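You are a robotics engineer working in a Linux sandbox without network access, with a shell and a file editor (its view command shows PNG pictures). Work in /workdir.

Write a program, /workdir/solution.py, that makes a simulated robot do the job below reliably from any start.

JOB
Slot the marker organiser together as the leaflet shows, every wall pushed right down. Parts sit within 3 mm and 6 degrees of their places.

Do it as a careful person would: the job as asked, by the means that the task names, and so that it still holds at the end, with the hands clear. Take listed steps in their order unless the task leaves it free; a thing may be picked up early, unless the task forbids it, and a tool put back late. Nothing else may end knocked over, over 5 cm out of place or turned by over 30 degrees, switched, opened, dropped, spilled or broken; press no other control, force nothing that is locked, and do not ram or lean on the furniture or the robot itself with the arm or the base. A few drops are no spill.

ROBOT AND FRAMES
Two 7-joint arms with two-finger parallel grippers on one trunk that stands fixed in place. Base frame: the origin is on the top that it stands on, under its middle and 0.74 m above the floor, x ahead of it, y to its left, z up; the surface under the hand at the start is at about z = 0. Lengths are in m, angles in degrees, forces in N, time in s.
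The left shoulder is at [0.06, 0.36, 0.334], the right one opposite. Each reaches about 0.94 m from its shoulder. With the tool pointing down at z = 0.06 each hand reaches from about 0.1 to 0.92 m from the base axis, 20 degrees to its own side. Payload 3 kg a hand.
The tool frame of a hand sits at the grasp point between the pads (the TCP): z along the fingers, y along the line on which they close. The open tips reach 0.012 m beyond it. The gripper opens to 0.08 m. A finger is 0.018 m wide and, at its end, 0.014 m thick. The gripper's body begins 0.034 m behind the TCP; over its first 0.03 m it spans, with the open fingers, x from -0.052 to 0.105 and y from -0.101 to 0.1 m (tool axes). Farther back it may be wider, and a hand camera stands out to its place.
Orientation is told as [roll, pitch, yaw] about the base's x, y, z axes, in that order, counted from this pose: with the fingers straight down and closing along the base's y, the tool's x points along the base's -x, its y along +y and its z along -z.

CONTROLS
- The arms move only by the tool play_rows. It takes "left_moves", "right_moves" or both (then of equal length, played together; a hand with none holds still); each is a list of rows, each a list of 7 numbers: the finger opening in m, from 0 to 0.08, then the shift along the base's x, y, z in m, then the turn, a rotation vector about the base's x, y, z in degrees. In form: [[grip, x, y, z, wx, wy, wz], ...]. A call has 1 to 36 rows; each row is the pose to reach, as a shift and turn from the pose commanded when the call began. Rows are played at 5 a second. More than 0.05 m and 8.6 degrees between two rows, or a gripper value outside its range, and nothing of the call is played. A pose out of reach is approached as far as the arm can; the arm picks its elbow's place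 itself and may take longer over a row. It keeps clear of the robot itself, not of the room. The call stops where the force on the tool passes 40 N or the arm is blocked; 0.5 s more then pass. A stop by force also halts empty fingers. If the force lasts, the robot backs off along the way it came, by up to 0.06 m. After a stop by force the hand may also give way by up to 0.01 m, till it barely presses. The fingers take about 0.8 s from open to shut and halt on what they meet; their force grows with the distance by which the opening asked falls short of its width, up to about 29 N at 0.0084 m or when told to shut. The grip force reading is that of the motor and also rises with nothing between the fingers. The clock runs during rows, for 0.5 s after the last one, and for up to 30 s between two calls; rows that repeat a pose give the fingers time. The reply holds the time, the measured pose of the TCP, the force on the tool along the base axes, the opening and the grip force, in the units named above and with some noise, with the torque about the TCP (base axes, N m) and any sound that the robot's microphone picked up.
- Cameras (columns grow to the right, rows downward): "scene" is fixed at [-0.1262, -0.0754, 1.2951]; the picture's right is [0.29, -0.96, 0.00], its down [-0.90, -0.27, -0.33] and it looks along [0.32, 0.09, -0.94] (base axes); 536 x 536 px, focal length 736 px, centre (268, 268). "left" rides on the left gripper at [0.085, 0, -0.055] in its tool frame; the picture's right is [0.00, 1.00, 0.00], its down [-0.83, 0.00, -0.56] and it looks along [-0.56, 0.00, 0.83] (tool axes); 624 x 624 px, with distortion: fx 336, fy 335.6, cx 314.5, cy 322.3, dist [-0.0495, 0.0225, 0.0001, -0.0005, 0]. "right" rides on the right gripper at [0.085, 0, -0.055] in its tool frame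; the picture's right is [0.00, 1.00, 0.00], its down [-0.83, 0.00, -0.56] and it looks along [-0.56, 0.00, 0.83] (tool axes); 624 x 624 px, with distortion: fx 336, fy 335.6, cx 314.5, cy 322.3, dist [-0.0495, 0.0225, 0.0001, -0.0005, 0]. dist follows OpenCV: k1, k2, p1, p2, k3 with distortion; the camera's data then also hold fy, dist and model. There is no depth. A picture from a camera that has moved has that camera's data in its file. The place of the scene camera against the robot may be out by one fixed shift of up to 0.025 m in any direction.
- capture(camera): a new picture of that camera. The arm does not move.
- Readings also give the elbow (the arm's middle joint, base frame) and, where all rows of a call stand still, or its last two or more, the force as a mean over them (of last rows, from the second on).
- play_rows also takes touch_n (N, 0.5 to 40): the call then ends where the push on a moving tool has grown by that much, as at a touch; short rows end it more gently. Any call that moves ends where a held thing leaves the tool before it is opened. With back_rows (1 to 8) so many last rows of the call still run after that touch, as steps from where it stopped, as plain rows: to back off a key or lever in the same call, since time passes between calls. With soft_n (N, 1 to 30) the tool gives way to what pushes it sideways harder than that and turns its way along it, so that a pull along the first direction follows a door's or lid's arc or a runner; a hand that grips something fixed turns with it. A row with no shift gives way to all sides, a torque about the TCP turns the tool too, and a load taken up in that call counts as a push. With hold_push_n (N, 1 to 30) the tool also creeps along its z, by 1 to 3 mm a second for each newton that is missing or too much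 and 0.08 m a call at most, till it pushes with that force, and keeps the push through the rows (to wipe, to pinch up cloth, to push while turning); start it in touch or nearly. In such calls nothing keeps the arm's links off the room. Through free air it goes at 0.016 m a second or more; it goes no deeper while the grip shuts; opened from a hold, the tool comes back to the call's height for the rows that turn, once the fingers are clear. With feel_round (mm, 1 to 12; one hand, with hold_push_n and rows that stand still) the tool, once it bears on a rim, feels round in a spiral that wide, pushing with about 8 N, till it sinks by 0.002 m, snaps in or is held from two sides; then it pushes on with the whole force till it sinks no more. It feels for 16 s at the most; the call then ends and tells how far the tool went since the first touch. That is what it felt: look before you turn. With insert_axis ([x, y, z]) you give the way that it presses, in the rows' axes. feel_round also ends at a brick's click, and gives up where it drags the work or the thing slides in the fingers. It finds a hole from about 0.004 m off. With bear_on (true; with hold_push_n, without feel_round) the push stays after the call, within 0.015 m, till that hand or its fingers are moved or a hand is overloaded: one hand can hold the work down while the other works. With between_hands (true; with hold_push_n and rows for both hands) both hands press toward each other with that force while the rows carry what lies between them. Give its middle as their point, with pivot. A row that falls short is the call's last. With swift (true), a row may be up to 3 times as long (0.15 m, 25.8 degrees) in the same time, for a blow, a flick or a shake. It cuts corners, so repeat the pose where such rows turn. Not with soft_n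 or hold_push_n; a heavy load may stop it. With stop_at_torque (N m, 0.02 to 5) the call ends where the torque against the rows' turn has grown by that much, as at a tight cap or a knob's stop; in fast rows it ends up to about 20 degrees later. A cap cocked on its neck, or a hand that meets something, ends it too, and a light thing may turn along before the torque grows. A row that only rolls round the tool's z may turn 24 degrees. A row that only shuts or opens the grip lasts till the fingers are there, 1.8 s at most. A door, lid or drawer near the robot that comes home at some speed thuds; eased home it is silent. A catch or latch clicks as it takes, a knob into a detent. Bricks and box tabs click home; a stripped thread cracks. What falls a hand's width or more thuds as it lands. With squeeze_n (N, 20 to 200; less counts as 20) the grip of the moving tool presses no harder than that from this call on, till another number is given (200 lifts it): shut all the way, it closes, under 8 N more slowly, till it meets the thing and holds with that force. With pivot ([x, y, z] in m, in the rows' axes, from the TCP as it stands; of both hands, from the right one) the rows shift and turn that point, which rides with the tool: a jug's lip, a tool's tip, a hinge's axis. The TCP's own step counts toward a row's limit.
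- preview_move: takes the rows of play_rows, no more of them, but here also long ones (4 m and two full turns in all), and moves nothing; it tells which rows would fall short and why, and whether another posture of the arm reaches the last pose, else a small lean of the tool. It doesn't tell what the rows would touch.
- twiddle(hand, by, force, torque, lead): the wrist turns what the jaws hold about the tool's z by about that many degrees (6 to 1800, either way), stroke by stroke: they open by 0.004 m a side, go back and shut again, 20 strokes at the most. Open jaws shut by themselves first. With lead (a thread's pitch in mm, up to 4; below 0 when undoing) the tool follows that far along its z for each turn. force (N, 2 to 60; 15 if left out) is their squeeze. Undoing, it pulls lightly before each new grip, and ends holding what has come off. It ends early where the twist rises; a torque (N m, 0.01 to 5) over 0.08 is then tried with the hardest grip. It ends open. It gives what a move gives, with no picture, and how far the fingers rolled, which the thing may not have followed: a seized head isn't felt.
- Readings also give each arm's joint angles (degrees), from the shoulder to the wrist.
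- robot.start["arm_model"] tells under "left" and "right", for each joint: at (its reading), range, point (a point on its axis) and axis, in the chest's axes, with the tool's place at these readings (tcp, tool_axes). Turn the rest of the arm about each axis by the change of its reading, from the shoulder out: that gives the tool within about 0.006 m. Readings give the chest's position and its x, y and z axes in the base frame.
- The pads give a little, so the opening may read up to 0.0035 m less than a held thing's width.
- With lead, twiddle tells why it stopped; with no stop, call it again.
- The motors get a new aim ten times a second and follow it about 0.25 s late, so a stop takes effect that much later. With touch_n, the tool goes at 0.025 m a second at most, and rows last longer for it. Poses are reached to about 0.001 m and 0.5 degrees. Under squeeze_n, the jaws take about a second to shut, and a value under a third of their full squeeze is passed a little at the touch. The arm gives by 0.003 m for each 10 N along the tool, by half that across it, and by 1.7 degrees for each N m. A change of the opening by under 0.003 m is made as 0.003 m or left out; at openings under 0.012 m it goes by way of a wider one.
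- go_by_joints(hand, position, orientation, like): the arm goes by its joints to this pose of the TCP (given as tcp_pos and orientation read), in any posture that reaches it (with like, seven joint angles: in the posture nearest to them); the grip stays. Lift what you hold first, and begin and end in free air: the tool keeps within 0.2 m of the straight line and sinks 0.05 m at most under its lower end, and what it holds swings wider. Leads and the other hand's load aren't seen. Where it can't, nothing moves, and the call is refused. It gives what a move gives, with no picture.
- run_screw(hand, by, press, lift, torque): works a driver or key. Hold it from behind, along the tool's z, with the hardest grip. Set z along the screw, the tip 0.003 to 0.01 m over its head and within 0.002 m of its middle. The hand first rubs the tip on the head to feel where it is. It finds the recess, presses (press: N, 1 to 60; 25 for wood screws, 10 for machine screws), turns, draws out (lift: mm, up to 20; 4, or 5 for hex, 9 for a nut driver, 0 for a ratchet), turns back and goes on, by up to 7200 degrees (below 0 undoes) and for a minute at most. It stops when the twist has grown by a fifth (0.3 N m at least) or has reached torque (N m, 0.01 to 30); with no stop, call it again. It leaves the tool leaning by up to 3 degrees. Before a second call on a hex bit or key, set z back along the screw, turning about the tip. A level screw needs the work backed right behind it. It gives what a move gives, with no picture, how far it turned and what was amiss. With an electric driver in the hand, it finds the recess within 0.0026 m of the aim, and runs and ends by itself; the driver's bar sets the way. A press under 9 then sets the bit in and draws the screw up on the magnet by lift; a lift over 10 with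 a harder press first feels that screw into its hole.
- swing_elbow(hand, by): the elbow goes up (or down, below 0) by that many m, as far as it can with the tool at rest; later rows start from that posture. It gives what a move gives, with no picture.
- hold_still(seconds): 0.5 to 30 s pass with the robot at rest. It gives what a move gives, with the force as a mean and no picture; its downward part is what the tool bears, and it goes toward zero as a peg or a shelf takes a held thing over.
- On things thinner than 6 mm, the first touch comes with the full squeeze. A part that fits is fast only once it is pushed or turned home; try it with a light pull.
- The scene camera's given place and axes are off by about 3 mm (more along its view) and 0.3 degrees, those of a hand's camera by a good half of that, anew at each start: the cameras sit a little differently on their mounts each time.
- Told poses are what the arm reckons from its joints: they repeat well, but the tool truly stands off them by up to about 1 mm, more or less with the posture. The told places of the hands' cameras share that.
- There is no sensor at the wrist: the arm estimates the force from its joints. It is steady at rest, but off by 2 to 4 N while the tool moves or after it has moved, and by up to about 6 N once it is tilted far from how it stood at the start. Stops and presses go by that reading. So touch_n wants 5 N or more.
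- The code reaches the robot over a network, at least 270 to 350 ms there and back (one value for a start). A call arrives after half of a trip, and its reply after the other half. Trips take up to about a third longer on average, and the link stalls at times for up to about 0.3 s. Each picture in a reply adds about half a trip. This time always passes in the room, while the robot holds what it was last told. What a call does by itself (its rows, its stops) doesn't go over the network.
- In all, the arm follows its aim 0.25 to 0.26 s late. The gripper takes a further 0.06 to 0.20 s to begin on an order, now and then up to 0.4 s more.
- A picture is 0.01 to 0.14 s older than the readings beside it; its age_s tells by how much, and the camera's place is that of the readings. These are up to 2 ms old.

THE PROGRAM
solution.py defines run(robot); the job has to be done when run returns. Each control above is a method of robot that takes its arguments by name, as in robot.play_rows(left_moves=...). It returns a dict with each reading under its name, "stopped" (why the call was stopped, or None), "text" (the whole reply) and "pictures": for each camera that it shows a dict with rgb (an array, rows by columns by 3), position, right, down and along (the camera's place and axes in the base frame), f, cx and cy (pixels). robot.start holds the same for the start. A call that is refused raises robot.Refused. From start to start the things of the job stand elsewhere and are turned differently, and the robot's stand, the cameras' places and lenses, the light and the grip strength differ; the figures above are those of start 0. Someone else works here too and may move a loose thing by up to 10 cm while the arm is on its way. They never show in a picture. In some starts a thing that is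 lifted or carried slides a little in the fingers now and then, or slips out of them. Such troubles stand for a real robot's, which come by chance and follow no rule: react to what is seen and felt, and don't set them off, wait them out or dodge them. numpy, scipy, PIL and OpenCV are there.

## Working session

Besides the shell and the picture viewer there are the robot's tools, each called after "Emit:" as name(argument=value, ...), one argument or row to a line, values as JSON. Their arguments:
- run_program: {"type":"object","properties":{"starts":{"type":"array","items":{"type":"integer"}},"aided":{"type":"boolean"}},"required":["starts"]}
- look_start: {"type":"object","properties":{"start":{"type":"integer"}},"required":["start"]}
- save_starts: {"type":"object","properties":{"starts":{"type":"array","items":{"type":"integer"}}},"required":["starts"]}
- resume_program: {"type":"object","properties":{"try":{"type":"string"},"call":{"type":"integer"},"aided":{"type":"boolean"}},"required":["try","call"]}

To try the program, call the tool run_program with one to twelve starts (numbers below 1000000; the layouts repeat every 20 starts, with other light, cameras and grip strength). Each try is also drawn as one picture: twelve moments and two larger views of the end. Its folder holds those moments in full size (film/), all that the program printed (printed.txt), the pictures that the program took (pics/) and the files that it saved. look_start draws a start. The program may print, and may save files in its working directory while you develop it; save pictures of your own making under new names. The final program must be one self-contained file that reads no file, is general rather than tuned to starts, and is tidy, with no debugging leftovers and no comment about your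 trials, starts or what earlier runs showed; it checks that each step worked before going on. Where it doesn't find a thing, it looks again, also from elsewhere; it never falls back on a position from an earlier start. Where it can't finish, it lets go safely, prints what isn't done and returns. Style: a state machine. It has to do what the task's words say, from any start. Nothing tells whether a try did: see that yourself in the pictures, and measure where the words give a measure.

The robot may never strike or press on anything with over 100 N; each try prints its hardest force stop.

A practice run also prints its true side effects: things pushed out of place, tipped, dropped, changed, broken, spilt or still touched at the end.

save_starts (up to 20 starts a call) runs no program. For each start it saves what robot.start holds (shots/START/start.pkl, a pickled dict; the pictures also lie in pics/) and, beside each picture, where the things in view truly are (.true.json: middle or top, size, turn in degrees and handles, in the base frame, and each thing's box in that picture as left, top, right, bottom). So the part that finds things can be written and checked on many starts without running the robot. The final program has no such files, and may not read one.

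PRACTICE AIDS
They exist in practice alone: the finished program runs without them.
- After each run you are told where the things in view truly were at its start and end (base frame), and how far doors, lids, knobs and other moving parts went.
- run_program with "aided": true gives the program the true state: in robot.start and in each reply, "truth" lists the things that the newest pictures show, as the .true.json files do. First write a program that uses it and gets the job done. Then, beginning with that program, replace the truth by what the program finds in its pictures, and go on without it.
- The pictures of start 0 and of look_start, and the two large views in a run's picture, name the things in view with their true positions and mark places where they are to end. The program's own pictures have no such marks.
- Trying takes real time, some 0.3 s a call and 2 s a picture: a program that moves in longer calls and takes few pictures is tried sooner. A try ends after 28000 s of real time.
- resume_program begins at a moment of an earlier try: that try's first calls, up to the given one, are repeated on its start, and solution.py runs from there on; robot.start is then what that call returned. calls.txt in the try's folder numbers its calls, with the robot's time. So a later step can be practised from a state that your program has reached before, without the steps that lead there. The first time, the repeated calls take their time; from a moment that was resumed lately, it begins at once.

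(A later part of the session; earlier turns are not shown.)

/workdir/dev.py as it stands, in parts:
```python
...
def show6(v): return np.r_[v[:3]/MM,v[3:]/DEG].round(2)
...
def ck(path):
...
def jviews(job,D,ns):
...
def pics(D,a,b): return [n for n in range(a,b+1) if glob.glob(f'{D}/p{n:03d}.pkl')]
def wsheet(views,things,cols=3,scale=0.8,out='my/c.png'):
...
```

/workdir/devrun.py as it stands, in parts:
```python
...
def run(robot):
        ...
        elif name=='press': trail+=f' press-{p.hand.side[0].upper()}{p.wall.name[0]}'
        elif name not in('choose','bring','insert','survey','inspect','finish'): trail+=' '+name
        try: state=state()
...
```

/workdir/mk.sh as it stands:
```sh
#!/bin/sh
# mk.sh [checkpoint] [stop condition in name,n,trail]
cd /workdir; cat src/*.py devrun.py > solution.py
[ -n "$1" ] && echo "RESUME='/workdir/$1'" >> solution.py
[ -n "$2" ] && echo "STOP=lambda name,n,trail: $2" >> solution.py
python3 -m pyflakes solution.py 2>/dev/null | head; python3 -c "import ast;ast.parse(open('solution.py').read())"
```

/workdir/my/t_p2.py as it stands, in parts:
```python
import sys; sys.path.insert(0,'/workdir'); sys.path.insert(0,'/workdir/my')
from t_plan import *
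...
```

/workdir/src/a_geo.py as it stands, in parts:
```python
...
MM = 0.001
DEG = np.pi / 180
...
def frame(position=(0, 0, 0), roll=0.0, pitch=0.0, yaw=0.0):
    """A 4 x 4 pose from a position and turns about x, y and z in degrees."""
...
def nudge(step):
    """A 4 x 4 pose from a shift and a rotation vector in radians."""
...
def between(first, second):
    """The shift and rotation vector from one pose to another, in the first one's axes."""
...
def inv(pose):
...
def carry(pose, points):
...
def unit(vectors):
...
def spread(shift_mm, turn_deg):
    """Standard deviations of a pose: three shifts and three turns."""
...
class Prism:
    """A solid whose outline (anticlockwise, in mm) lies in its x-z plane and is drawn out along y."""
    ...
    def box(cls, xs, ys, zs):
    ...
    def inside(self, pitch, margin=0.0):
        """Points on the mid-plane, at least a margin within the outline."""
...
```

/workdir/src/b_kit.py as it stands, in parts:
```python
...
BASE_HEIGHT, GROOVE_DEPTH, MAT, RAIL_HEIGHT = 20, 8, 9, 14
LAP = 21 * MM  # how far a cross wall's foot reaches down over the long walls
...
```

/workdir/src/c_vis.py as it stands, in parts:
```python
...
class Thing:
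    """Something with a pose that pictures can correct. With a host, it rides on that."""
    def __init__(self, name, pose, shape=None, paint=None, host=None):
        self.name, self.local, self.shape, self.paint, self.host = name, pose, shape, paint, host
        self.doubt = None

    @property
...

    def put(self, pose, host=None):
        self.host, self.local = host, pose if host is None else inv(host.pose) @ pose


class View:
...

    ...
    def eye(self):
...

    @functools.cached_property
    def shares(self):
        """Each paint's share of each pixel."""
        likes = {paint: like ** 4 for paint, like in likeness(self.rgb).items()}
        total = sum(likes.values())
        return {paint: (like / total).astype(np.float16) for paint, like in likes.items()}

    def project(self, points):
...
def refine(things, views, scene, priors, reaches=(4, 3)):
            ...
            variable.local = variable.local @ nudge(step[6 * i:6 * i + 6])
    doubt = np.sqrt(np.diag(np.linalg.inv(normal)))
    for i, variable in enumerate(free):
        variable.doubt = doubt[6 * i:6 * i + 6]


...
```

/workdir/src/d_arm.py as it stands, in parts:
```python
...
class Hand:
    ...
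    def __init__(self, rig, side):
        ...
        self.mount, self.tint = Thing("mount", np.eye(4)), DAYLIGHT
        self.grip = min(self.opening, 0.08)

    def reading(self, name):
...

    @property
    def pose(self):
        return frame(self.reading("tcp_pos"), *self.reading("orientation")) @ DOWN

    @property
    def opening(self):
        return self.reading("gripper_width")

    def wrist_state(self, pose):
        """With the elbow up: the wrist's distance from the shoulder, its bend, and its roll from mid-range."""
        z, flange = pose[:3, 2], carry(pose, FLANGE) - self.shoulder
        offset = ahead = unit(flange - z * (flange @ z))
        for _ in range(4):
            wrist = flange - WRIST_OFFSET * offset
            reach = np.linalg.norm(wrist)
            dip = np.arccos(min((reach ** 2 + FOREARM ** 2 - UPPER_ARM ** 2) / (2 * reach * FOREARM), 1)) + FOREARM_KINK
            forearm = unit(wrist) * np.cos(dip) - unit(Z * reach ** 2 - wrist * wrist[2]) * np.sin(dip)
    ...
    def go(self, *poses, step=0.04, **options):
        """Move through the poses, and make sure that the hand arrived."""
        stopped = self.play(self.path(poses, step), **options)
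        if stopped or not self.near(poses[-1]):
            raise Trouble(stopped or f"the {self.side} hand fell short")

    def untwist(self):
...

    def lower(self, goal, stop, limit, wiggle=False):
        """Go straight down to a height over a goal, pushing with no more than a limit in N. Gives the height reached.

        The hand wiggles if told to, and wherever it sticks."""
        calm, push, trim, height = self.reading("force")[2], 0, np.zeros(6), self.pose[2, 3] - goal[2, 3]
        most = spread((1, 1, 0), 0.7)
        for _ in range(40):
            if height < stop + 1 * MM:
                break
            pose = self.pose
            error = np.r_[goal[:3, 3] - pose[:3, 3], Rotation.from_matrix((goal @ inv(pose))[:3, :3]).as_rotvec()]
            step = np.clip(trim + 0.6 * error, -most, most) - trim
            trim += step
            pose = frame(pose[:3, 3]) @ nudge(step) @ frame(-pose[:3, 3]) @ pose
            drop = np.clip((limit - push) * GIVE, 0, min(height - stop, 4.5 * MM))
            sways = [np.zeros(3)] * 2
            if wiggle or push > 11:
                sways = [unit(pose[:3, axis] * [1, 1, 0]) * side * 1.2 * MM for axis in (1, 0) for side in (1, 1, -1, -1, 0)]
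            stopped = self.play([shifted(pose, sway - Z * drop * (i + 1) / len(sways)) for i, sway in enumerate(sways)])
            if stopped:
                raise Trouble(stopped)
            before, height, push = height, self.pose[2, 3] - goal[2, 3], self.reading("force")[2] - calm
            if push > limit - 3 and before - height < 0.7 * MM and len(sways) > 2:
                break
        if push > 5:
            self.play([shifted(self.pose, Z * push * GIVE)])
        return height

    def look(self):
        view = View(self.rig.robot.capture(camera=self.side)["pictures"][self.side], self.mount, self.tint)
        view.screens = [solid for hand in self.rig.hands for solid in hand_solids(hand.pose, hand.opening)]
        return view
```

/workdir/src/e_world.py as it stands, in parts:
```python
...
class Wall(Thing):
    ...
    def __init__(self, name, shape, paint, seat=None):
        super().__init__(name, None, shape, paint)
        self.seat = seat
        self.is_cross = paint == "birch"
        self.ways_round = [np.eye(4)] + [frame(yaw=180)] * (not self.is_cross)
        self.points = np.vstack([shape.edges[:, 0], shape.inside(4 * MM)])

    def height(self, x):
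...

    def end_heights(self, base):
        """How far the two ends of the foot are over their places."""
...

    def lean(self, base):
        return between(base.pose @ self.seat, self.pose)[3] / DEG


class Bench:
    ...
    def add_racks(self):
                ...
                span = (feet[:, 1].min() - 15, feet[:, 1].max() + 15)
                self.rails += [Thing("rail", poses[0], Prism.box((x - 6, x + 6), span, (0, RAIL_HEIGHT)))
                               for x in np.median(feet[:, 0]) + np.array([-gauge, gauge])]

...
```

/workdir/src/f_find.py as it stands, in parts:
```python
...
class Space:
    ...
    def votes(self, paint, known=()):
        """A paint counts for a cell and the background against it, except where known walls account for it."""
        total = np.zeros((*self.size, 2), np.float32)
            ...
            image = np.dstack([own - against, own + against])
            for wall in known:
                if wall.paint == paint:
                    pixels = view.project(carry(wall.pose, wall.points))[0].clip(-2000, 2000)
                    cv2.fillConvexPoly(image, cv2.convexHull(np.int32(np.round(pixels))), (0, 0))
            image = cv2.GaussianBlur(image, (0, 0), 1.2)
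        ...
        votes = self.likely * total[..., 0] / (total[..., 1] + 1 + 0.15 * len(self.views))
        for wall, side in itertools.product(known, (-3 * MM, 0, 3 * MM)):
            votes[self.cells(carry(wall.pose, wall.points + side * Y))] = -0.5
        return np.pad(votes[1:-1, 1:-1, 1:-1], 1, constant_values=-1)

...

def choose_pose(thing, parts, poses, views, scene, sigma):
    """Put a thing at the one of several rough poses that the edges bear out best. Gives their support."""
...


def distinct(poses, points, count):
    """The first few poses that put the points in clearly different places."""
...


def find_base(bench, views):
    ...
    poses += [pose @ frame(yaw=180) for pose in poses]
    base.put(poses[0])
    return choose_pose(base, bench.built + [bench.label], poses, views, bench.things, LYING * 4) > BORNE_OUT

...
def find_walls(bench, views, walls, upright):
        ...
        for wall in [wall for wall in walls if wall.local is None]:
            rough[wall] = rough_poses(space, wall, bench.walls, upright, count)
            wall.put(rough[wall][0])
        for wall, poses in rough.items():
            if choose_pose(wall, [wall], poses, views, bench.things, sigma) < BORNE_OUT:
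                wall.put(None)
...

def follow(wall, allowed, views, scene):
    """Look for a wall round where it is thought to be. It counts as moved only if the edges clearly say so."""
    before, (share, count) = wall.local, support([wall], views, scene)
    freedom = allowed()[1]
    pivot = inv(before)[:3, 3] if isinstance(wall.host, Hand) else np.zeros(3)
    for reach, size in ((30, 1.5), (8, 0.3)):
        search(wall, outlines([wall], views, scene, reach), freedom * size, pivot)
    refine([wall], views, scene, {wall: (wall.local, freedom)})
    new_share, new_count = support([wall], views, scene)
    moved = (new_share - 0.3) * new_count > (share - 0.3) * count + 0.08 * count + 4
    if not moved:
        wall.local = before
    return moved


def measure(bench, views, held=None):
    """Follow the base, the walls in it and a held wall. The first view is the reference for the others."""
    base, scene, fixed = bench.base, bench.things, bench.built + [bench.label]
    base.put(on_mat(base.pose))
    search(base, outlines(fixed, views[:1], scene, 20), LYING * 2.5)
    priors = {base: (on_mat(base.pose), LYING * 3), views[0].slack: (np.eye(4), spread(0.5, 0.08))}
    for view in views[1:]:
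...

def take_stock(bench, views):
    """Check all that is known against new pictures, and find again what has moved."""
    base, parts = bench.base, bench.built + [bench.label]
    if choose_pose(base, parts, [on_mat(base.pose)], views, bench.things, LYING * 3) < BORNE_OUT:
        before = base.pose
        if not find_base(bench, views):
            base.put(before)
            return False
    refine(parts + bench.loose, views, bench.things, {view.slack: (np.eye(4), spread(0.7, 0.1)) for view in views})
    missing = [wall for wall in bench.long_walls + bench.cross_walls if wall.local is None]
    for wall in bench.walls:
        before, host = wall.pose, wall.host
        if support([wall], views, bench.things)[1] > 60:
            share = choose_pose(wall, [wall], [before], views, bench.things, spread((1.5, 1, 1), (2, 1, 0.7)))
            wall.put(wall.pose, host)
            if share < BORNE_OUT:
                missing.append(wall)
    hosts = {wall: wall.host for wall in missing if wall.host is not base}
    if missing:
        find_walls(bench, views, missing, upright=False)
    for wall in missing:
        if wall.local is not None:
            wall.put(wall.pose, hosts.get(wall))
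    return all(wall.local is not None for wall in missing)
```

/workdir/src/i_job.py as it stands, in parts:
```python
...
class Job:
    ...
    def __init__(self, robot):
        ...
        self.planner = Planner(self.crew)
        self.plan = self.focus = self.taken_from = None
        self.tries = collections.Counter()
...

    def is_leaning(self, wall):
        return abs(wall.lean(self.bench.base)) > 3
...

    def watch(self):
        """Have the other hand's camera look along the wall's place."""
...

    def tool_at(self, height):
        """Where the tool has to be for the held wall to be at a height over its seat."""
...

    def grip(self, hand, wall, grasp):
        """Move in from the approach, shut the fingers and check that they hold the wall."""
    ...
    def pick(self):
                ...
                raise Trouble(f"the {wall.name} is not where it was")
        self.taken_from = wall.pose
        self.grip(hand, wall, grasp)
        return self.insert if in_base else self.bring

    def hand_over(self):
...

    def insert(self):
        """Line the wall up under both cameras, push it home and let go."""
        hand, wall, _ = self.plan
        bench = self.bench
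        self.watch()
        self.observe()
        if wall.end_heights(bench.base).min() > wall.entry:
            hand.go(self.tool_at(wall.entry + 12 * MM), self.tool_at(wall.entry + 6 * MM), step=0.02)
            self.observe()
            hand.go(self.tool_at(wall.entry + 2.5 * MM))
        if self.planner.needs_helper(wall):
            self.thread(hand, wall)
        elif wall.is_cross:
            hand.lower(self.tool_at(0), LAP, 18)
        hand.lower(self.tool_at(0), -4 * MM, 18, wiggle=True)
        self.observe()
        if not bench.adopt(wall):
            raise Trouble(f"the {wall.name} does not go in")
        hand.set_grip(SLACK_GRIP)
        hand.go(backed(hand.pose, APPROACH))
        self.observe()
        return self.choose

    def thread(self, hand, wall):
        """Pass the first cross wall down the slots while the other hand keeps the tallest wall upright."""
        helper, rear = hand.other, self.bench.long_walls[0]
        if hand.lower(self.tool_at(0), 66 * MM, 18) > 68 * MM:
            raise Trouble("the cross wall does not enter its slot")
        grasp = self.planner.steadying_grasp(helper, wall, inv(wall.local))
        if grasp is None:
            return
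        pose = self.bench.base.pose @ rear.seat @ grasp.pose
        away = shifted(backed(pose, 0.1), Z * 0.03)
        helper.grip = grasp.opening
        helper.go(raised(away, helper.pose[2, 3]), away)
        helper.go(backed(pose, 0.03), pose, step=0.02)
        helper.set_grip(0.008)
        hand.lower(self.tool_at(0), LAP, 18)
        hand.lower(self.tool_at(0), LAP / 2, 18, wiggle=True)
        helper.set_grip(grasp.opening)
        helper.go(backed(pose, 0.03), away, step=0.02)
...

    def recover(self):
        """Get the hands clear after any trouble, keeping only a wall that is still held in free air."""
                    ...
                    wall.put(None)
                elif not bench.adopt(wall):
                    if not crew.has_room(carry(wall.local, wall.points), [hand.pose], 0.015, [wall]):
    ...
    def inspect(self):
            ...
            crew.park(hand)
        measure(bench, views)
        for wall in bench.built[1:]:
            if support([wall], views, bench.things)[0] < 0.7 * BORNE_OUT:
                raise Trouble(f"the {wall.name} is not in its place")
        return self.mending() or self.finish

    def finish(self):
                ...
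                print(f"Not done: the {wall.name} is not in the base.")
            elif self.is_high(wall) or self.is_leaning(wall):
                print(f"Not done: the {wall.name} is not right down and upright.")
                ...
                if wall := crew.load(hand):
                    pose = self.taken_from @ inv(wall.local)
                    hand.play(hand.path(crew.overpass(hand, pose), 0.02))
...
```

```bash
cd /workdir; cp -r src src_bak_0940; python3 - <<'E'
import re
def sub(f,a,b):
    s=open(f).read(); assert s.count(a)==1,(f,a,s.count(a)); open(f,'w').write(s.replace(a,b))
def cut(f,a,b,new):
    s=open(f).read(); i=s.index(a); j=s.index(b,i); open(f,'w').write(s[:i]+new+s[j:])
f='src/d_arm.py'
sub(f,'''        self.grip = min(self.opening, 0.08)
''','''        self.grip, self.calm = min(self.opening, 0.08), np.zeros(3)
''')
sub(f,'''        return self.reading("gripper_width")
''','''        return self.reading("gripper_width")

    @property
    def force(self):
        return self.reading("force") - self.calm

    def tare(self):
        """Note what the force reads while nothing pushes."""
        self.calm = np.array(self.reading("force"))
''')
sub(f,'''        stopped = self.play(self.path(poses, step), **options)
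        if stopped or''','''        stopped = self.play(self.path(poses, step), **options)
        if not stopped and not self.near(poses[-1]) and self.near(poses[-1], 0.02, 8):
            stopped = self.play(self.path(poses[-1:], step), **options)
        if stopped or''')
cut(f,'    def lower(self','    def look(self','''    def lower(self, goal, stop, limit, wiggle=False):
        """Go straight down to a height over a goal, pushing with no more than a limit in N. Gives the height reached.

        The hand gives way to a push from the side. It wiggles if told to, and wherever it sticks."""
        trim, most = np.zeros(6), spread((1, 1, 0), 0.7)
        stuck, height = 0, self.pose[2, 3] - goal[2, 3]
        for _ in range(40):
            if height < stop + 1 * MM or stuck > 1:
                break
            pose, force = self.pose, self.force
            error = np.r_[goal[:3, 3] - pose[:3, 3] + (force - force.clip(-4, 4)) * GIVE,
                          Rotation.from_matrix((goal @ inv(pose))[:3, :3]).as_rotvec()]
            step = np.clip(trim + 0.6 * error, -most, most) - trim
            trim += step
            pose = frame(pose[:3, 3]) @ nudge(step) @ frame(-pose[:3, 3]) @ pose
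            drop = np.clip((limit - force[2]) * GIVE, 0, min(height - stop, 4.5 * MM))
            sways = [np.zeros(3)] * 2
            if wiggle or stuck:
                sways = [unit(pose[:3, axis] * [1, 1, 0]) * side * 1.2 * MM for axis in (1, 0) for side in (1, 1, -1, -1, 0)]
            stopped = self.play([shifted(pose, sway - Z * drop * (i + 1) / len(sways)) for i, sway in enumerate(sways)])
            if stopped:
                raise Trouble(stopped)
            before, height = height, self.pose[2, 3] - goal[2, 3]
            stuck = stuck + 1 if self.force[2] > limit - 4 and before - height < 0.7 * MM else 0
        return height

    def ease(self):
        """Stop pushing down."""
        if self.force[2] > 5:
            self.play([shifted(self.pose, Z * self.force[2] * 1.2 * GIVE)])

''')
f='src/e_world.py'
sub(f,'''        self.seat = seat
''','''        self.seat, self.taken_from = seat, None
''')
sub(f,'''    def end_heights(self''','''    @property
    def catch(self):
        """How high over its seat the foot may catch on the groove's edge or on the long walls."""
        return LAP if self.is_cross else GROOVE_DEPTH * MM

    def end_heights(self''')
sub(f,'''        return between(base.pose @ self.seat, self.pose)[3] / DEG
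''','''        return between(base.pose @ self.seat, self.pose)[3]
''')
sub(f,'''    @property
    def things(self):''','''    @property
    def lap_offset(self):
        """How far the long walls lean back where a cross wall's foot meets them."""
        leans = [wall.lean(self.base) for wall in self.long_walls]
        return (min(leans) + max(leans)) / 2 * (LAP + GROOVE_DEPTH / 2 * MM)

    @property
    def things(self):''')
sub(f,'''                self.rails += [Thing("rail", poses[0], Prism.box((x - 6, x + 6), span, (0, RAIL_HEIGHT)))
''','''                self.rails += [Thing("rail", poses[0], Prism.box((x - 6, x + 6), span, (0, RAIL_HEIGHT)), "birch")
''')
sub(f,'''        self.points = np.vstack([shape.edges[:, 0], shape.inside(4 * MM)])
''','''''')
sub('src/c_vis.py','''    def put(self, pose, host=None):''','''    @functools.cached_property
    def points(self):
        return np.vstack([self.shape.edges[:, 0], self.shape.inside(4 * MM)])

    def put(self, pose, host=None):''')
sub('src/c_vis.py','''        self.doubt = None
''','')
sub('src/c_vis.py','''    doubt = np.sqrt(np.diag(np.linalg.inv(normal)))
    for i, variable in enumerate(free):
        variable.doubt = doubt[6 * i:6 * i + 6]
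''','')
f='src/f_find.py'
cut(f,'def follow(','def measure(bench','''def follow(wall, allowed, views, scene):
    """Look for a wall round where it is thought to be, and in its seat. It has moved only if the edges clearly say so."""
    def trial(bonus=0.0):
        share, count = support([wall], views, scene)
        return (share - 0.3) * count + bonus * (count + 50), wall.local

    before, freedom, held = wall.local, allowed()[1], isinstance(wall.host, Hand)
    trials = [trial(bonus=0.08)]
    for reach, size in ((30, 1.5), (8, 0.3)):
        search(wall, outlines([wall], views, scene, reach), freedom * size, inv(before)[:3, 3] * held)
    starts = [wall.local]
    if not held and between(wall.seat, before)[2] > SEATED / 2:
        starts.append(wall.seat)
    for wall.local in starts:
        refine([wall], views, scene, {wall: (wall.local, freedom)})
        trials.append(trial())
    wall.local = max(trials, key=lambda scored: scored[0])[1]
    return wall.local is not before


''')
f='src/i_job.py'
sub(f,'self.plan = self.focus = self.taken_from = None','self.plan = self.focus = None')
cut(f,'    def is_leaning(','    def watch(','''    def is_engaged(self, wall):
        return wall.end_heights(self.bench.base).mean() < wall.catch - 3.5 * MM

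    def is_leaning(self, wall, limit=2.4 * MM):
        """Whether its top edge is off by more than a limit."""
        return abs(wall.lean(self.bench.base)) * wall.height(0) > limit

    def mending(self):
        """The state that presses down a high wall or takes hold of one that is askew, with its plan made; or None."""
        for wall in sorted(self.bench.built[1:], key=self.is_high, reverse=True):
            loose = not self.is_engaged(wall) and self.tries["press", wall] > self.tries["grip", wall]
            if (loose or self.is_leaning(wall, 5 * MM if self.is_high(wall) else 2.4 * MM)) and self.tries["grip", wall] < 3:
                self.tries["grip", wall] += 1
                if plan := self.planner.best([wall], top_grasps):
                    self.plan = plan
                    return self.pick
            if self.is_high(wall) and self.tries["press", wall] < 4:
                self.tries["press", wall] += 1
                if plan := self.planner.pressing(wall):
                    self.plan = plan
                    return self.press
        return None

''')
cut(f,'    def tool_at(','    def grip(','''    def verify(self, wall, views):
        """Measure the base and what is in it, and make sure that a wall is among that."""
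        measure(self.bench, views)
        share, count = support([wall], views, self.bench.things)
        if share < 0.7 * BORNE_OUT and count > 60:
            raise Trouble(f"the {wall.name} is not in its place")

    def tool_at(self, height, back=0.0):
        """Where the tool has to be for the held wall to be at a height over its seat, and so far back from it."""
        pose = self.planner.tool_at(self.plan.wall, inv(self.plan.wall.local), height)
        return shifted(pose, self.bench.base.pose[:3, 0] * back)

''')
sub(f,'''        self.taken_from = wall.pose
        self.grip(hand, wall, grasp)
        return self.insert if in_base else self.bring
''','''        wall.taken_from = wall.pose
        self.grip(hand, wall, grasp)
        if not in_base:
            return self.bring
        hand.tare()
        self.watch()
        self.observe()
        return self.seat
''')
cut(f,'    def insert(','    def recover(','''    def insert(self):
        """Line the wall up over its groove or slots, under both cameras."""
        hand, wall, _ = self.plan
        self.watch()
        self.observe()
        hand.go(self.tool_at(wall.entry + 12 * MM), self.tool_at(wall.entry + 6 * MM), step=0.02)
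        hand.tare()
        self.observe()
        return self.thread if wall.is_cross else self.seat

    def thread(self):
        """Pass a cross wall down the slots. For the first one, the other hand keeps the tallest wall upright."""
        hand, wall, _ = self.plan
        helper, rear = hand.other, self.bench.long_walls[0]
        hand.go(self.tool_at(wall.entry + 2.5 * MM))
        if hand.lower(self.tool_at(0), 66 * MM, 18) > 70 * MM:
            hand.ease()
            raise Trouble("the cross wall does not enter its slot")
        grasp = self.planner.needs_helper(wall) and self.planner.steadying_grasp(helper, wall, inv(wall.local))
        if grasp:
            pose = self.bench.base.pose @ rear.seat @ grasp.pose
            away = shifted(backed(pose, 0.1), Z * 0.03)
            way = [helper.pose, raised(away, helper.pose[2, 3]), away]
            helper.grip = grasp.opening
            helper.go(*way[1:])
            helper.go(backed(pose, 0.03), pose, step=0.02)
            helper.set_grip(0.008)
        hand.lower(self.tool_at(0), LAP + 9 * MM, 18)
        if grasp:
            helper.set_grip(grasp.opening)
            helper.go(backed(pose, 0.03), away, step=0.02)
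            helper.grip = 0.08
            helper.go(*way[1::-1])
        self.observe()
        return self.seat

    def seat(self):
        """Feel for the groove, or for the long walls with the cross wall's slots, and push the wall home."""
        hand, wall, _ = self.plan
        bench = self.bench
        for again in range(3):
            if self.is_engaged(wall):
                break
            if again:
                hand.play([shifted(hand.pose, Z * 6 * MM)] * 2)
                self.observe()
            back, over = bench.lap_offset if wall.is_cross else 0, wall.catch + 2.5 * MM
            hand.play(hand.path([self.tool_at(max(wall.end_heights(bench.base).mean() - 7 * MM, over), back)], 4 * MM))
            hand.lower(self.tool_at(0, back), over, 18)
            hand.lower(self.tool_at(0, back), wall.catch - 5 * MM, 15, wiggle=True)
            hand.lower(self.tool_at(0), -4 * MM, 18)
            hand.ease()
            self.observe()
        return self.straighten

    def straighten(self):
        """Set the wall upright, or with a cross wall the long walls that it holds, and let go."""
        hand, wall, _ = self.plan
        bench = self.bench
        for _ in range(2):
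            back = -bench.lap_offset / 2 if wall.is_cross else 0
            if self.is_engaged(wall) and (abs(back) > 0.25 * MM or self.is_leaning(wall, 1.5 * MM)):
                hand.play([self.tool_at(max(wall.end_heights(bench.base).mean(), 0), back)] * 2)
                hand.lower(self.tool_at(0, back), -3 * MM, 10)
                hand.ease()
                self.observe()
        if not bench.adopt(wall):
            raise Trouble(f"the {wall.name} does not go in")
        hand.set_grip(SLACK_GRIP)
        hand.go(backed(hand.pose, APPROACH), step=0.02)
        self.verify(wall, [hand.look(), hand.other.look()])
        return self.choose

    def press(self):
        """Push a wall right down with two fingertips on its top edge."""
        hand, wall, grasp = self.plan
        base = self.bench.base
        self.focus, hand.grip = base.pose[:3, 3], grasp.opening
        self.crew.travel(hand, self.planner.tool_at(wall, grasp.pose, wall.end_heights(base).max() + 0.05))
        self.watch()
        self.observe()
        if not self.is_high(wall):
            return self.choose
        goal = self.planner.tool_at(wall, grasp.pose, 0)
        hand.go(shifted(goal, Z * (wall.end_heights(base).max() + 3 * MM)), step=0.02, touch_n=12)
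        hand.tare()
        height = hand.lower(goal, -6 * MM, 22 + 2 * self.tries["press", wall], wiggle=True)
        wall.local = frame(Z * max(height, 0)) @ wall.seat @ frame(roll=wall.lean(base) / DEG)
        hand.ease()
        hand.go(shifted(hand.pose, Z * 0.05), step=0.02)
        self.verify(wall, [hand.look(), hand.other.look()])
        return self.choose

''')
sub(f,'elif self.is_high(wall) or self.is_leaning(wall):','elif self.is_high(wall) or self.is_leaning(wall, 5 * MM):')
sub(f,'pose = self.taken_from @ inv(wall.local)','pose = wall.taken_from @ inv(wall.local)')
E
grep -n "doubt" src/*.py my/*.py | head; cat my/t_b.py | head -30; cat my/tr.py
```

```text
my/cal.py:16:    print(side,'mount',show6(between(np.eye(4),mounts[side].pose)),'+-',show6(mounts[side].doubt),round(time.time()-t0,2))
my/t3.py:38:        print(name,'err',s6(between(goal,wall.pose)),'hold',s6(between(inv(grasp),wall.local)),'sup',[round(float(support(wall,[v],B.things)[0]),2) for v in views],'doubt',s6(wall.doubt)[::2] if k==0 else '',t['centre'],t['foot_top_z'],round(time.time()-t0,1))
import sys; sys.path.insert(0,'/workdir')
from dev import *
def sc(w,V,B):
    s,c=support([w],V,B.things); return f"{s:.2f}/{c:.0f}/{(s-.3)*c:.0f}"
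for D,n,k in (('035_start25',152,2),('035_start25',162,2),('035_start25',131,2),('035_start40',361,5),('035_start40',336,5)):
    D='runs/'+D; job,ns,held=ck(f'{D}/ck_{n:03d}_m.ck'); B=job.bench; V=jviews(job,D,ns); w=B.built[k]
    b=show6(between(w.seat,w.local)); measure(B,V,held); a=w.local; r=[sc(w,[v],B) for v in V]
    w.local=w.seat; r2=[sc(w,[v],B) for v in V]; refine([w],V,B.things,{w:(w.seat,spread((0.3,0.1,0.5),(2,0.2,0.05)))}); r3=[sc(w,[v],B) for v in V]
    print(D,n,b,'->',show6(between(w.seat,a)),r,'seat',r2,'ref',r3,show6(between(w.seat,w.local)))
import sys,glob
from tools import load
D,name,a,b=sys.argv[1],sys.argv[2],int(sys.argv[3]),int(sys.argv[4])
for f in sorted(glob.glob(D+'/p*.pkl')):
    n=int(f[-7:-4])
    if a<=n<=b:
        for t in load(f)['truth'] or []:
            if name in t['name']: print(n,{k:v for k,v in t.items() if k in('centre','yaw','foot_top_z','tilt','size')})
```

```bash
cd /workdir; cat > my/ed.py <<'E'
def sub(f,a,b):
    f='/workdir/src/'+f; s=open(f).read(); assert s.count(a)==1,(f,a,s.count(a)); open(f,'w').write(s.replace(a,b))
def cut(f,a,b,new):
    f='/workdir/src/'+f; s=open(f).read(); i=s.index(a); j=s.index(b,i) if b else len(s); open(f,'w').write(s[:i]+new+s[j:])
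E
python3 - <<'E'
import sys; sys.path.insert(0,'/workdir/my')
from ed import *
f='f_find.py'
sub(f,'''        """A paint counts for a cell and the background against it, except where known walls account for it."""''','''        """A paint counts for a cell and the background against it, except where known things account for it."""''')
sub(f,'''            for wall in known:
                if wall.paint == paint:
                    pixels = view.project(carry(wall.pose, wall.points))[0].clip(-2000, 2000)
''','''            for thing in known:
                if thing.paint == paint:
                    pixels = view.project(carry(thing.pose, thing.points))[0].clip(-2000, 2000)
''')
sub(f,'''        for wall, side in itertools.product(known, (-3 * MM, 0, 3 * MM)):
            votes[self.cells(carry(wall.pose, wall.points + side * Y))] = -0.5
''','''        for thing, side in itertools.product(known, (-3 * MM, 0, 3 * MM)):
            votes[self.cells(carry(thing.pose, thing.points + side * Y))] = -0.5
''')
cut(f,'def choose_pose(','def distinct(','''def choose_pose(thing, parts, poses, views, bench, sigma):
    """Put a thing at the one of several rough poses that the edges bear out best. Gives their support."""
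    trials = []
    for pose in poses:
        thing.put(pose)
        middle, scene = (thing.shape.low + thing.shape.high) / 2, bench.things
        for reach, size in ((14, 1), (6, 0.3)):
            search(thing, outlines(parts, views, scene, reach), sigma * size, middle)
        refine(parts, views, scene, {thing: (thing.local, sigma * 0.3)})
        share, count = support(parts, views, scene)
        share *= clearance(carry(thing.pose, thing.points), [(bench.board.pose, bench.board.shape)]) > -4 * MM
        trials.append(((share - 0.3) * count, share * (count > 30), thing.local))
    _, share, thing.local = max(trials, key=lambda trial: trial[0])
    return share


''')
sub(f,'''    base.put(poses[0])
    return choose_pose(base, bench.built + [bench.label], poses, views, bench.things, LYING * 4) > BORNE_OUT''','''    return choose_pose(base, bench.built + [bench.label], poses, views, bench, LYING * 4) > BORNE_OUT''')
sub(f,'rough_poses(space, wall, bench.walls, upright, count)','rough_poses(space, wall, bench.walls + bench.rails, upright, count)')
sub(f,'choose_pose(wall, [wall], poses, views, bench.things, sigma)','choose_pose(wall, [wall], poses, views, bench, sigma)')
cut(f,'def take_stock(',None,'''def take_stock(bench, views):
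    """Check all that is known against new pictures, and find again what has moved. True if nothing is missing."""
    base, parts = bench.base, bench.built + [bench.label]
    before = base.pose
    if choose_pose(base, parts, [on_mat(before)], views, bench, LYING * 3) < BORNE_OUT and not find_base(bench, views):
        base.put(before)
        return False
    refine(parts + bench.loose, views, bench.things, {view.slack: (np.eye(4), spread(0.7, 0.1)) for view in views})
    missing = {}
    for wall in bench.long_walls + bench.cross_walls:
        host, known = wall.host, wall.local is not None
        if known and support([wall], views, bench.things)[1] < 60:
            continue
        guesses = [wall.pose] if known else []
        if wall.taken_from is not None and not isinstance(host, Hand):
            guesses += [base.pose @ wall.seat] + [wall.taken_from] * (host is None)
        if guesses and choose_pose(wall, [wall], guesses, views, bench, spread((2, 1.5, 1), (2, 1, 0.7))) > BORNE_OUT:
            wall.put(wall.pose, host)
        else:
            missing[wall] = None if host is base else host
    if missing:
        find_walls(bench, views, missing, upright=False)
    for wall, host in missing.items():
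        if wall.local is not None:
            wall.put(wall.pose, host)
    return all(wall.local is not None for wall in missing)
''')
sub('i_job.py','''                elif not bench.adopt(wall):''','''                elif wall.end_heights(bench.base).mean() > 0.7 * wall.entry or not bench.adopt(wall):''')
sub('i_job.py','''        measure(bench, views)
        for wall in bench.built[1:]:
            if support([wall], views, bench.things)[0] < 0.7 * BORNE_OUT:
                raise Trouble(f"the {wall.name} is not in its place")
''','''        self.verify(bench.built[1:], views)
''')
cut('i_job.py','    def verify(','    def tool_at(','''    def verify(self, walls, views):
        """Measure the base and what is in it, and make sure that certain walls are among that."""
        measure(self.bench, views)
        for wall in walls:
            share, count = support([wall], views, self.bench.things)
            if share < 0.7 * BORNE_OUT and count > 60:
                raise Trouble(f"the {wall.name} is not in its place")

''')
s=open('/workdir/src/i_job.py').read().replace('self.verify(wall, [','self.verify([wall], ['); open('/workdir/src/i_job.py','w').write(s)
E
cat > my/t_s.py <<'E'
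import sys; sys.path.insert(0,'/workdir')
from dev import *
D='runs/'+sys.argv[1]; job=ck(f'{D}/{sys.argv[2]}'); B=job.bench
for w in B.long_walls+B.cross_walls:
    if not hasattr(w,'taken_from'): w.taken_from=job.taken_from if w is job.plan.wall else None
for r in B.rails: r.paint='birch'
V=jviews(job,D,pics(D,int(sys.argv[3]),int(sys.argv[4]))); print([v.n for v in V])
if len(sys.argv)>5: job.plan.wall.put(None); job.plan.wall.taken_from=None
t=time.time(); print(take_stock(B,V),round(time.time()-t))
for w in B.walls: print(w.name,getattr(w.host,'name',w.host),show6(between(np.eye(4),w.pose)),carry(w.pose,(w.shape.low+w.shape.high)/2).round(3)*1000,np.round(support([w],V,B.things),2))
for t in V[-1].truth or []: print(t['name'],t['centre'],t.get('yaw'),t.get('tilt'))
wsheet(V[:9],B.walls)
E
python3 my/t_s.py 035_start40 ck_417_look_again.ck 418 447;  python3 my/t_s.py 035_start40 ck_417_look_again.ck 418 447 x
```

```text
Traceback (most recent call last):
  File "/workdir/my/t_s.py", line 5, in <module>
    if not hasattr(w,'taken_from'): w.taken_from=job.taken_from if w is job.plan.wall else None
                                                                        ^^^^^^^^^^^^^
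AttributeError: 'NoneType' object has no attribute 'wall'
Traceback (most recent call last):
  File "/workdir/my/t_s.py", line 5, in <module>
    if not hasattr(w,'taken_from'): w.taken_from=job.taken_from if w is job.plan.wall else None
                                                                        ^^^^^^^^^^^^^
AttributeError: 'NoneType' object has no attribute 'wall'
```

```bash
cd /workdir; sed -i 's/job.taken_from if w is job.plan.wall else None/job.taken_from if w is W else None/; s/^for w in B.long_walls+B.cross_walls:/W=next((w for w in B.cross_walls if w.local is None or w.host is B.base),None)\nfor w in B.long_walls+B.cross_walls:/; s/job.plan.wall.put(None); job.plan.wall.taken_from=None/W.put(None); W.taken_from=None/' my/t_s.py; python3 my/t_s.py 035_start40 ck_417_look_again.ck 418 447;  python3 my/t_s.py 035_start40 ck_417_look_again.ck 418 447 x
```

```text
[421, 426, 429, 436, 439, 442, 445]
True 8
blue base [325.46  51.19  21.54  -2.2   -2.18  89.73] [323.  51.  67.] [   0.75 1254.59]
red base [284.87  51.35  21.62  -0.75  -0.8   89.82] [284.  51.  60.] [  0.59 987.14]
orange base [244.86  51.46  21.84  -0.78  -0.77  89.77] [244.  51.  53.] [  0.53 782.9 ]
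yellow base [205.18  51.78  21.81  -1.13  -1.33  89.67] [205.  52.  46.] [  0.63 631.83]
cross wall base [265.01  51.6   29.21   0.09  -0.1   -0.36] [265.  52.  73.] [  0.64 657.27]
cross wall None [ 264.66 -168.08    8.45   -0.24   -0.36   -0.11] [ 264. -168.   52.] [  0.55 375.77]
cross wall None [ 264.08 -127.77    8.53    0.11    0.04 -179.98] [ 264. -128.   52.] [  0.64 678.48]
cross wall None [ 263.94 -208.14    9.12   -0.68    0.36   -0.92] [ 264. -208.   53.] [  0.46 287.34]
cross wall None [ 263.65 -247.32    8.95    0.5    -0.33  179.91] [ 264. -247.   53.] [  0.46 141.59]
yellow long wall [0.205, 0.051, 0.046] -90.0 1
orange long wall [0.245, 0.051, 0.053] -90.0 1
red long wall [0.285, 0.051, 0.06] -90.0 1
blue long wall [0.324, 0.051, 0.067] -90.0 3
sloping cross wall [0.265, 0.051, 0.073] 0.0 0
sloping cross wall [0.265, -0.127, 0.052] -180.0 0
sloping cross wall [0.265, -0.167, 0.052] 0.0 0
sloping cross wall [0.266, -0.207, 0.052] 0.0 0
sloping cross wall [0.266, -0.247, 0.052] -180.0 0
grooved organiser base [0.266, 0.051, 0.019] -90.0 0
organiser work board [0.305, 0.051, 0.012] -90.0 0
organiser leaflet [0.587, 0.035, 0.133] -90.0 0
[421, 426, 429, 436, 439, 442, 445]
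False 18
blue base [325.45  51.18  21.55  -2.19  -2.17  89.74] [323.  51.  67.] [   0.72 1317.55]
red base [284.89  51.32  21.67  -0.77  -0.8   89.82] [284.  51.  60.] [   0.57 1023.65]
orange base [244.85  51.45  21.86  -0.79  -0.75  89.77] [244.  51.  53.] [  0.51 809.44]
yellow base [205.04  51.78  21.85  -1.01  -1.18  89.68] [204.  52.  46.] [  0.62 647.12]
cross wall None [ 264.63 -168.08    8.52   -0.29   -0.36   -0.12] [ 264. -168.   52.] [  0.55 374.82]
cross wall None [ 264.08 -127.76    8.59    0.11    0.05 -179.98] [ 264. -128.   52.] [  0.64 678.6 ]
cross wall None [ 263.95 -208.24    8.91   -0.54    0.31   -0.75] [ 264. -208.   53.] [  0.46 287.36]
cross wall None [ 263.59 -247.61    9.06    0.55    0.26  179.96] [ 264. -247.   53.] [  0.46 140.12]
yellow long wall [0.205, 0.051, 0.046] -90.0 1
orange long wall [0.245, 0.051, 0.053] -90.0 1
red long wall [0.285, 0.051, 0.06] -90.0 1
blue long wall [0.324, 0.051, 0.067] -90.0 3
sloping cross wall [0.265, 0.051, 0.073] 0.0 0
sloping cross wall [0.265, -0.127, 0.052] -180.0 0
sloping cross wall [0.265, -0.167, 0.052] 0.0 0
sloping cross wall [0.266, -0.207, 0.052] 0.0 0
sloping cross wall [0.266, -0.247, 0.052] -180.0 0
grooved organiser base [0.266, 0.051, 0.019] -90.0 0
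organiser work board [0.305, 0.051, 0.012] -90.0 0
organiser leaflet [0.587, 0.035, 0.133] -90.0 0
```

```bash
cd /workdir; sed -i "s/elif name not in('choose','bring','insert','survey','inspect','finish')/elif name not in('choose','bring','insert','survey','thread','seat','straighten')/" devrun.py; ./mk.sh "" "trail.count('[')>=6"
```

```text
(no output)
```

Emit:
run_program(
  starts=[8,11,12,17],
  aided=true,
)

```text
start 8: the program ran to its end; ended at 2055 s after 1045 calls; force stops 0; side effects: none; picture: runs/036_start8/film.png
truly, at the start (base frame, m): yellow long wall middle [0.311, 0.272, 0.034], turned -90.0 degrees; orange long wall middle [0.187, 0.272, 0.041], turned -90.0 degrees; red long wall middle [0.373, 0.272, 0.048], turned -90.0 degrees; blue long wall middle [0.249, 0.272, 0.055], turned -90.0 degrees; sloping cross wall middle [0.265, -0.088, 0.052], turned 0.0 degrees; sloping cross wall middle [0.265, -0.128, 0.052], turned -180.0 degrees; sloping cross wall middle [0.265, -0.168, 0.052], turned 0.0 degrees; sloping cross wall middle [0.265, -0.208, 0.052], turned 0.0 degrees; sloping cross wall middle [0.265, -0.248, 0.052], turned -180.0 degrees; organiser leaflet middle [0.578, 0.078, 0.133], turned -92.0 degrees
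truly, at the end (base frame, m): yellow long wall middle [0.2, 0.069, 0.046], turned -92.0 degrees; orange long wall middle [0.239, 0.067, 0.053], turned -92.0 degrees; red long wall middle [0.279, 0.066, 0.06], turned -92.0 degrees; blue long wall middle [0.319, 0.065, 0.067], turned -92.0 degrees; sloping cross wall middle [0.26, 0.067, 0.073], turned -2.0 degrees; sloping cross wall middle [0.262, 0.139, 0.073], turned -2.0 degrees; sloping cross wall middle [0.261, 0.103, 0.073], turned -2.0 degrees; sloping cross wall middle [0.253, 0.031, 0.093], turned -2.0 degrees; sloping cross wall middle [0.265, -0.248, 0.052], turned -180.0 degrees
 Rb Rr Ro press-Ro [202 choose: there is no way to take the yellow] recover look_again [233 choose: there is no way to take the yellow] recover look_again [262 choose: there is no way to take the yellow] recover look_again Ry Rc press-Ry press-Rc Rb* Lc Lc press-Rc Lc* press-Rc Lc* press-Rc Lc* press-Rc Lc [982 choose: there is no way to take the cross wall] recover look_again [1014 choose: there is no way to take the cross wall] recover look_again [1045 choose: there is no way to take the cross wall]

start 11: the program ran to its end; ended at 1331 s after 745 calls; force stops 0; side effects: none; picture: runs/036_start11/film.png
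truly, at the start (base frame, m): yellow long wall middle [0.361, 0.222, 0.034], turned -90.0 degrees; orange long wall middle [0.237, 0.222, 0.041], turned -90.0 degrees; red long wall middle [0.423, 0.222, 0.048], turned -90.0 degrees; blue long wall middle [0.299, 0.222, 0.055], turned -90.0 degrees; sloping cross wall middle [0.315, -0.138, 0.052], turned 0.0 degrees; sloping cross wall middle [0.315, -0.178, 0.052], turned -180.0 degrees; sloping cross wall middle [0.315, -0.218, 0.052], turned 0.0 degrees; sloping cross wall middle [0.315, -0.258, 0.052], turned 0.0 degrees; sloping cross wall middle [0.315, -0.298, 0.052], turned -180.0 degrees; organiser leaflet middle [0.639, -0.003, 0.133], turned -93.0 degrees
truly, at the end (base frame, m): yellow long wall middle [0.255, 0.0, 0.046], turned -90.0 degrees; orange long wall middle [0.295, -0.001, 0.053], turned -90.0 degrees; red long wall middle [0.335, -0.001, 0.06], turned -90.0 degrees; blue long wall middle [0.374, -0.001, 0.067], turned -90.0 degrees; sloping cross wall middle [0.315, -0.073, 0.072], turned -1.0 degrees; sloping cross wall middle [0.315, -0.037, 0.073], turned -1.0 degrees; sloping cross wall middle [0.315, -0.001, 0.073], turned 0.0 degrees; sloping cross wall middle [0.315, 0.035, 0.073], turned 0.0 degrees; sloping cross wall middle [0.315, 0.071, 0.073], turned 0.0 degrees
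 Rb Lr Ro [153 bring: stopped in row 4 (right hand): the held thing left the tool; the comma] recover look_again Ro Ry Rc press-Lc Lb* Lc Lc Lc Lc press-Lc inspect finish

start 12: the program ran to its end; ended at 1289 s after 684 calls; force stops 0; side effects: none; picture: runs/036_start12/film.png
truly, at the start (base frame, m): yellow long wall middle [0.361, 0.372, 0.034], turned -90.0 degrees; orange long wall middle [0.237, 0.372, 0.041], turned -90.0 degrees; red long wall middle [0.423, 0.372, 0.048], turned -90.0 degrees; blue long wall middle [0.299, 0.372, 0.055], turned -90.0 degrees; sloping cross wall middle [0.315, 0.012, 0.052], turned 0.0 degrees; sloping cross wall middle [0.315, -0.028, 0.052], turned -180.0 degrees; sloping cross wall middle [0.315, -0.068, 0.052], turned 0.0 degrees; sloping cross wall middle [0.315, -0.108, 0.052], turned 0.0 degrees; sloping cross wall middle [0.315, -0.148, 0.052], turned -180.0 degrees; organiser leaflet middle [0.63, 0.064, 0.133], turned -91.0 degrees; organiser work board middle [0.355, 0.15, 0.012], turned -90.0 degrees; grooved organiser base middle [0.315, 0.15, 0.019], turned -90.0 degrees
truly, at the end (base frame, m): yellow long wall middle [0.256, 0.15, 0.046], turned -90.0 degrees; orange long wall middle [0.296, 0.151, 0.053], turned -90.0 degrees; red long wall middle [0.336, 0.151, 0.06], turned -90.0 degrees; blue long wall middle [0.376, 0.151, 0.067], turned -90.0 degrees; sloping cross wall middle [0.317, 0.223, 0.072], turned 0.0 degrees; sloping cross wall middle [0.317, 0.115, 0.072], turned 0.0 degrees; sloping cross wall middle [0.317, 0.151, 0.073], turned 0.0 degrees; sloping cross wall middle [0.317, 0.187, 0.073], turned 0.0 degrees; sloping cross wall middle [0.316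, 0.079, 0.073], turned 0.0 degrees
 Rb Lr Lo hand_over Ly hand_over Rc press-Ry press-Rc Rc* Rc Rc Rc press-Rc Lc inspect finish

start 17: the program ran to its end; ended at 1968 s after 958 calls; force stops 0; side effects: none; picture: runs/036_start17/film.png
truly, at the start (base frame, m): yellow long wall middle [0.361, 0.222, 0.034], turned -90.0 degrees; orange long wall middle [0.237, 0.222, 0.041], turned -90.0 degrees; red long wall middle [0.423, 0.222, 0.048], turned -90.0 degrees; blue long wall middle [0.299, 0.222, 0.055], turned -90.0 degrees; sloping cross wall middle [0.315, -0.138, 0.052], turned 0.0 degrees; sloping cross wall middle [0.315, -0.178, 0.052], turned -180.0 degrees; sloping cross wall middle [0.315, -0.218, 0.052], turned 0.0 degrees; sloping cross wall middle [0.315, -0.258, 0.052], turned 0.0 degrees; sloping cross wall middle [0.315, -0.298, 0.052], turned -180.0 degrees; organiser leaflet middle [0.635, -0.001, 0.133], turned -92.0 degrees; organiser work board middle [0.355, 0.0, 0.012], turned -90.0 degrees; grooved organiser base middle [0.315, 0.0, 0.019], turned -90.0 degrees
truly, at the end (base frame, m): yellow long wall middle [0.273, 0.026, 0.046], turned -86.0 degrees; orange long wall middle [0.313, 0.028, 0.053], turned -86.0 degrees; red long wall middle [0.352, 0.031, 0.059], turned -86.0 degrees; blue long wall middle [0.392, 0.034, 0.066], turned -87.0 degrees; sloping cross wall middle [0.335, -0.006, 0.073], turned 4.0 degrees; sloping cross wall middle [0.316, -0.178, 0.052], turned 180.0 degrees; sloping cross wall middle [0.332, 0.03, 0.072], turned 3.0 degrees; sloping cross wall middle [0.327, 0.066, 0.092], turned 4.0 degrees; sloping cross wall middle [0.316, -0.298, 0.052], turned 180.0 degrees
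 Rb Lr Ro Ry Rc press-Rc Lc* press-Rc Lc press-Rc Lc* press-Rc Lc* press-Rb press-Rc Lc* press-Rc Lc [816 choose: there is no way to take the cross wall] recover look_again [844 choose: there is no way to take the cross wall] recover look_again [872 choose: there is no way to take the cross wall] recover look_again [901 choose: there is no way to take the cross wall] recover look_again [929 choose: there is no way to take the cross wall] recover look_again [958 choose: there is no way to take the cross wall]
```

```bash
cd /workdir; grep -n '^==' runs/036_start8/log.txt | cut -d: -f2 | awk '{printf "%s %s %s %s| ", $2,$3,$4,$5}'; echo; echo; grep -n '^==' runs/036_start17/log.txt | cut -d: -f2 | awk '{printf "%s %s %s %s| ", $2,$3,$4,$5}'
```

```text
survey 0  | choose 61  | pick 62 right blue| bring 70  | insert 74  | seat 82  | straighten 91  | choose 95  | pick 101 right red| bring 107  | insert 111  | seat 119  | straighten 130  | choose 134  | pick 140 right orange| bring 148  | insert 152  | seat 160  | straighten 170  | choose 174  | press 180  | choose 197  | recover 202  | look_again 202  | choose 233  | recover 233  | look_again 233  | choose 262  | recover 262  | look_again 262  | choose 293  | pick 294 right yellow| bring 302  | insert 307  | seat 315  | straighten 326  | choose 330  | pick 337 right cross| bring 343  | insert 347  | thread 356  | seat 379  | straighten 393  | choose 409  | press 415  | choose 432  | press 437  | choose 458  | pick 464 right blue| seat 475  | straighten 475  | choose 487  | pick 492 left cross| bring 500  | insert 503  | thread 511  | seat 528  | straighten 542  | choose 546  | pick 553 left cross| bring 561  | insert 564  | thread 572  | seat 589  | straighten 626  | choose 630  | press 635  | choose 651  | pick 657 left cross|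 seat 670  | straighten 707  | choose 711  | press 717  | choose 737  | pick 744 left cross| seat 757  | straighten 794  | choose 798  | press 804  | choose 822  | pick 830 left cross| seat 843  | straighten 879  | choose 883  | press 889  | choose 908  | pick 914 left cross| bring 921  | insert 926  | thread 934  | seat 955  | straighten 971  | choose 975  | recover 982  | look_again 982  | choose 1014  | recover 1014  | look_again 1014  | choose 1045  | 

survey 0  | choose 60  | pick 61 right blue| bring 69  | insert 73  | seat 82  | straighten 93  | choose 97  | pick 105 left red| bring 111  | insert 115  | seat 123  | straighten 133  | choose 137  | pick 144 right orange| bring 151  | insert 155  | seat 163  | straighten 173  | choose 177  | pick 183 right yellow| bring 191  | insert 195  | seat 203  | straighten 213  | choose 217  | pick 223 right cross| bring 230  | insert 233  | thread 242  | seat 265  | straighten 275  | choose 285  | press 291  | choose 308  | pick 314 left cross| seat 328  | straighten 339  | choose 349  | press 356  | choose 376  | pick 381 left cross| bring 388  | insert 391  | thread 399  | seat 423  | straighten 460  | choose 464  | press 469  | choose 486  | pick 492 left cross| seat 504  | straighten 540  | choose 544  | press 551  | choose 569  | pick 575 left cross| seat 587  | straighten 625  | choose 629  | press 636  | choose 643  | press 648  | choose 666  | pick 673 left cross| seat 686  | straighten 722  | choose 726  | press 733  | choose 750  | pick 755 left cross| bring 761  | insert 764  | thread 772  | seat 791  | straighten 808  | choose 812  | recover 816  | look_again 816  | choose 844  | recover 844  | look_again 844  | choose 872  | recover 872  | look_again 872  | choose 901  | recover 901  | look_again 901  | choose 929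  | recover 929  | look_again 929  | choose 958  | 
```

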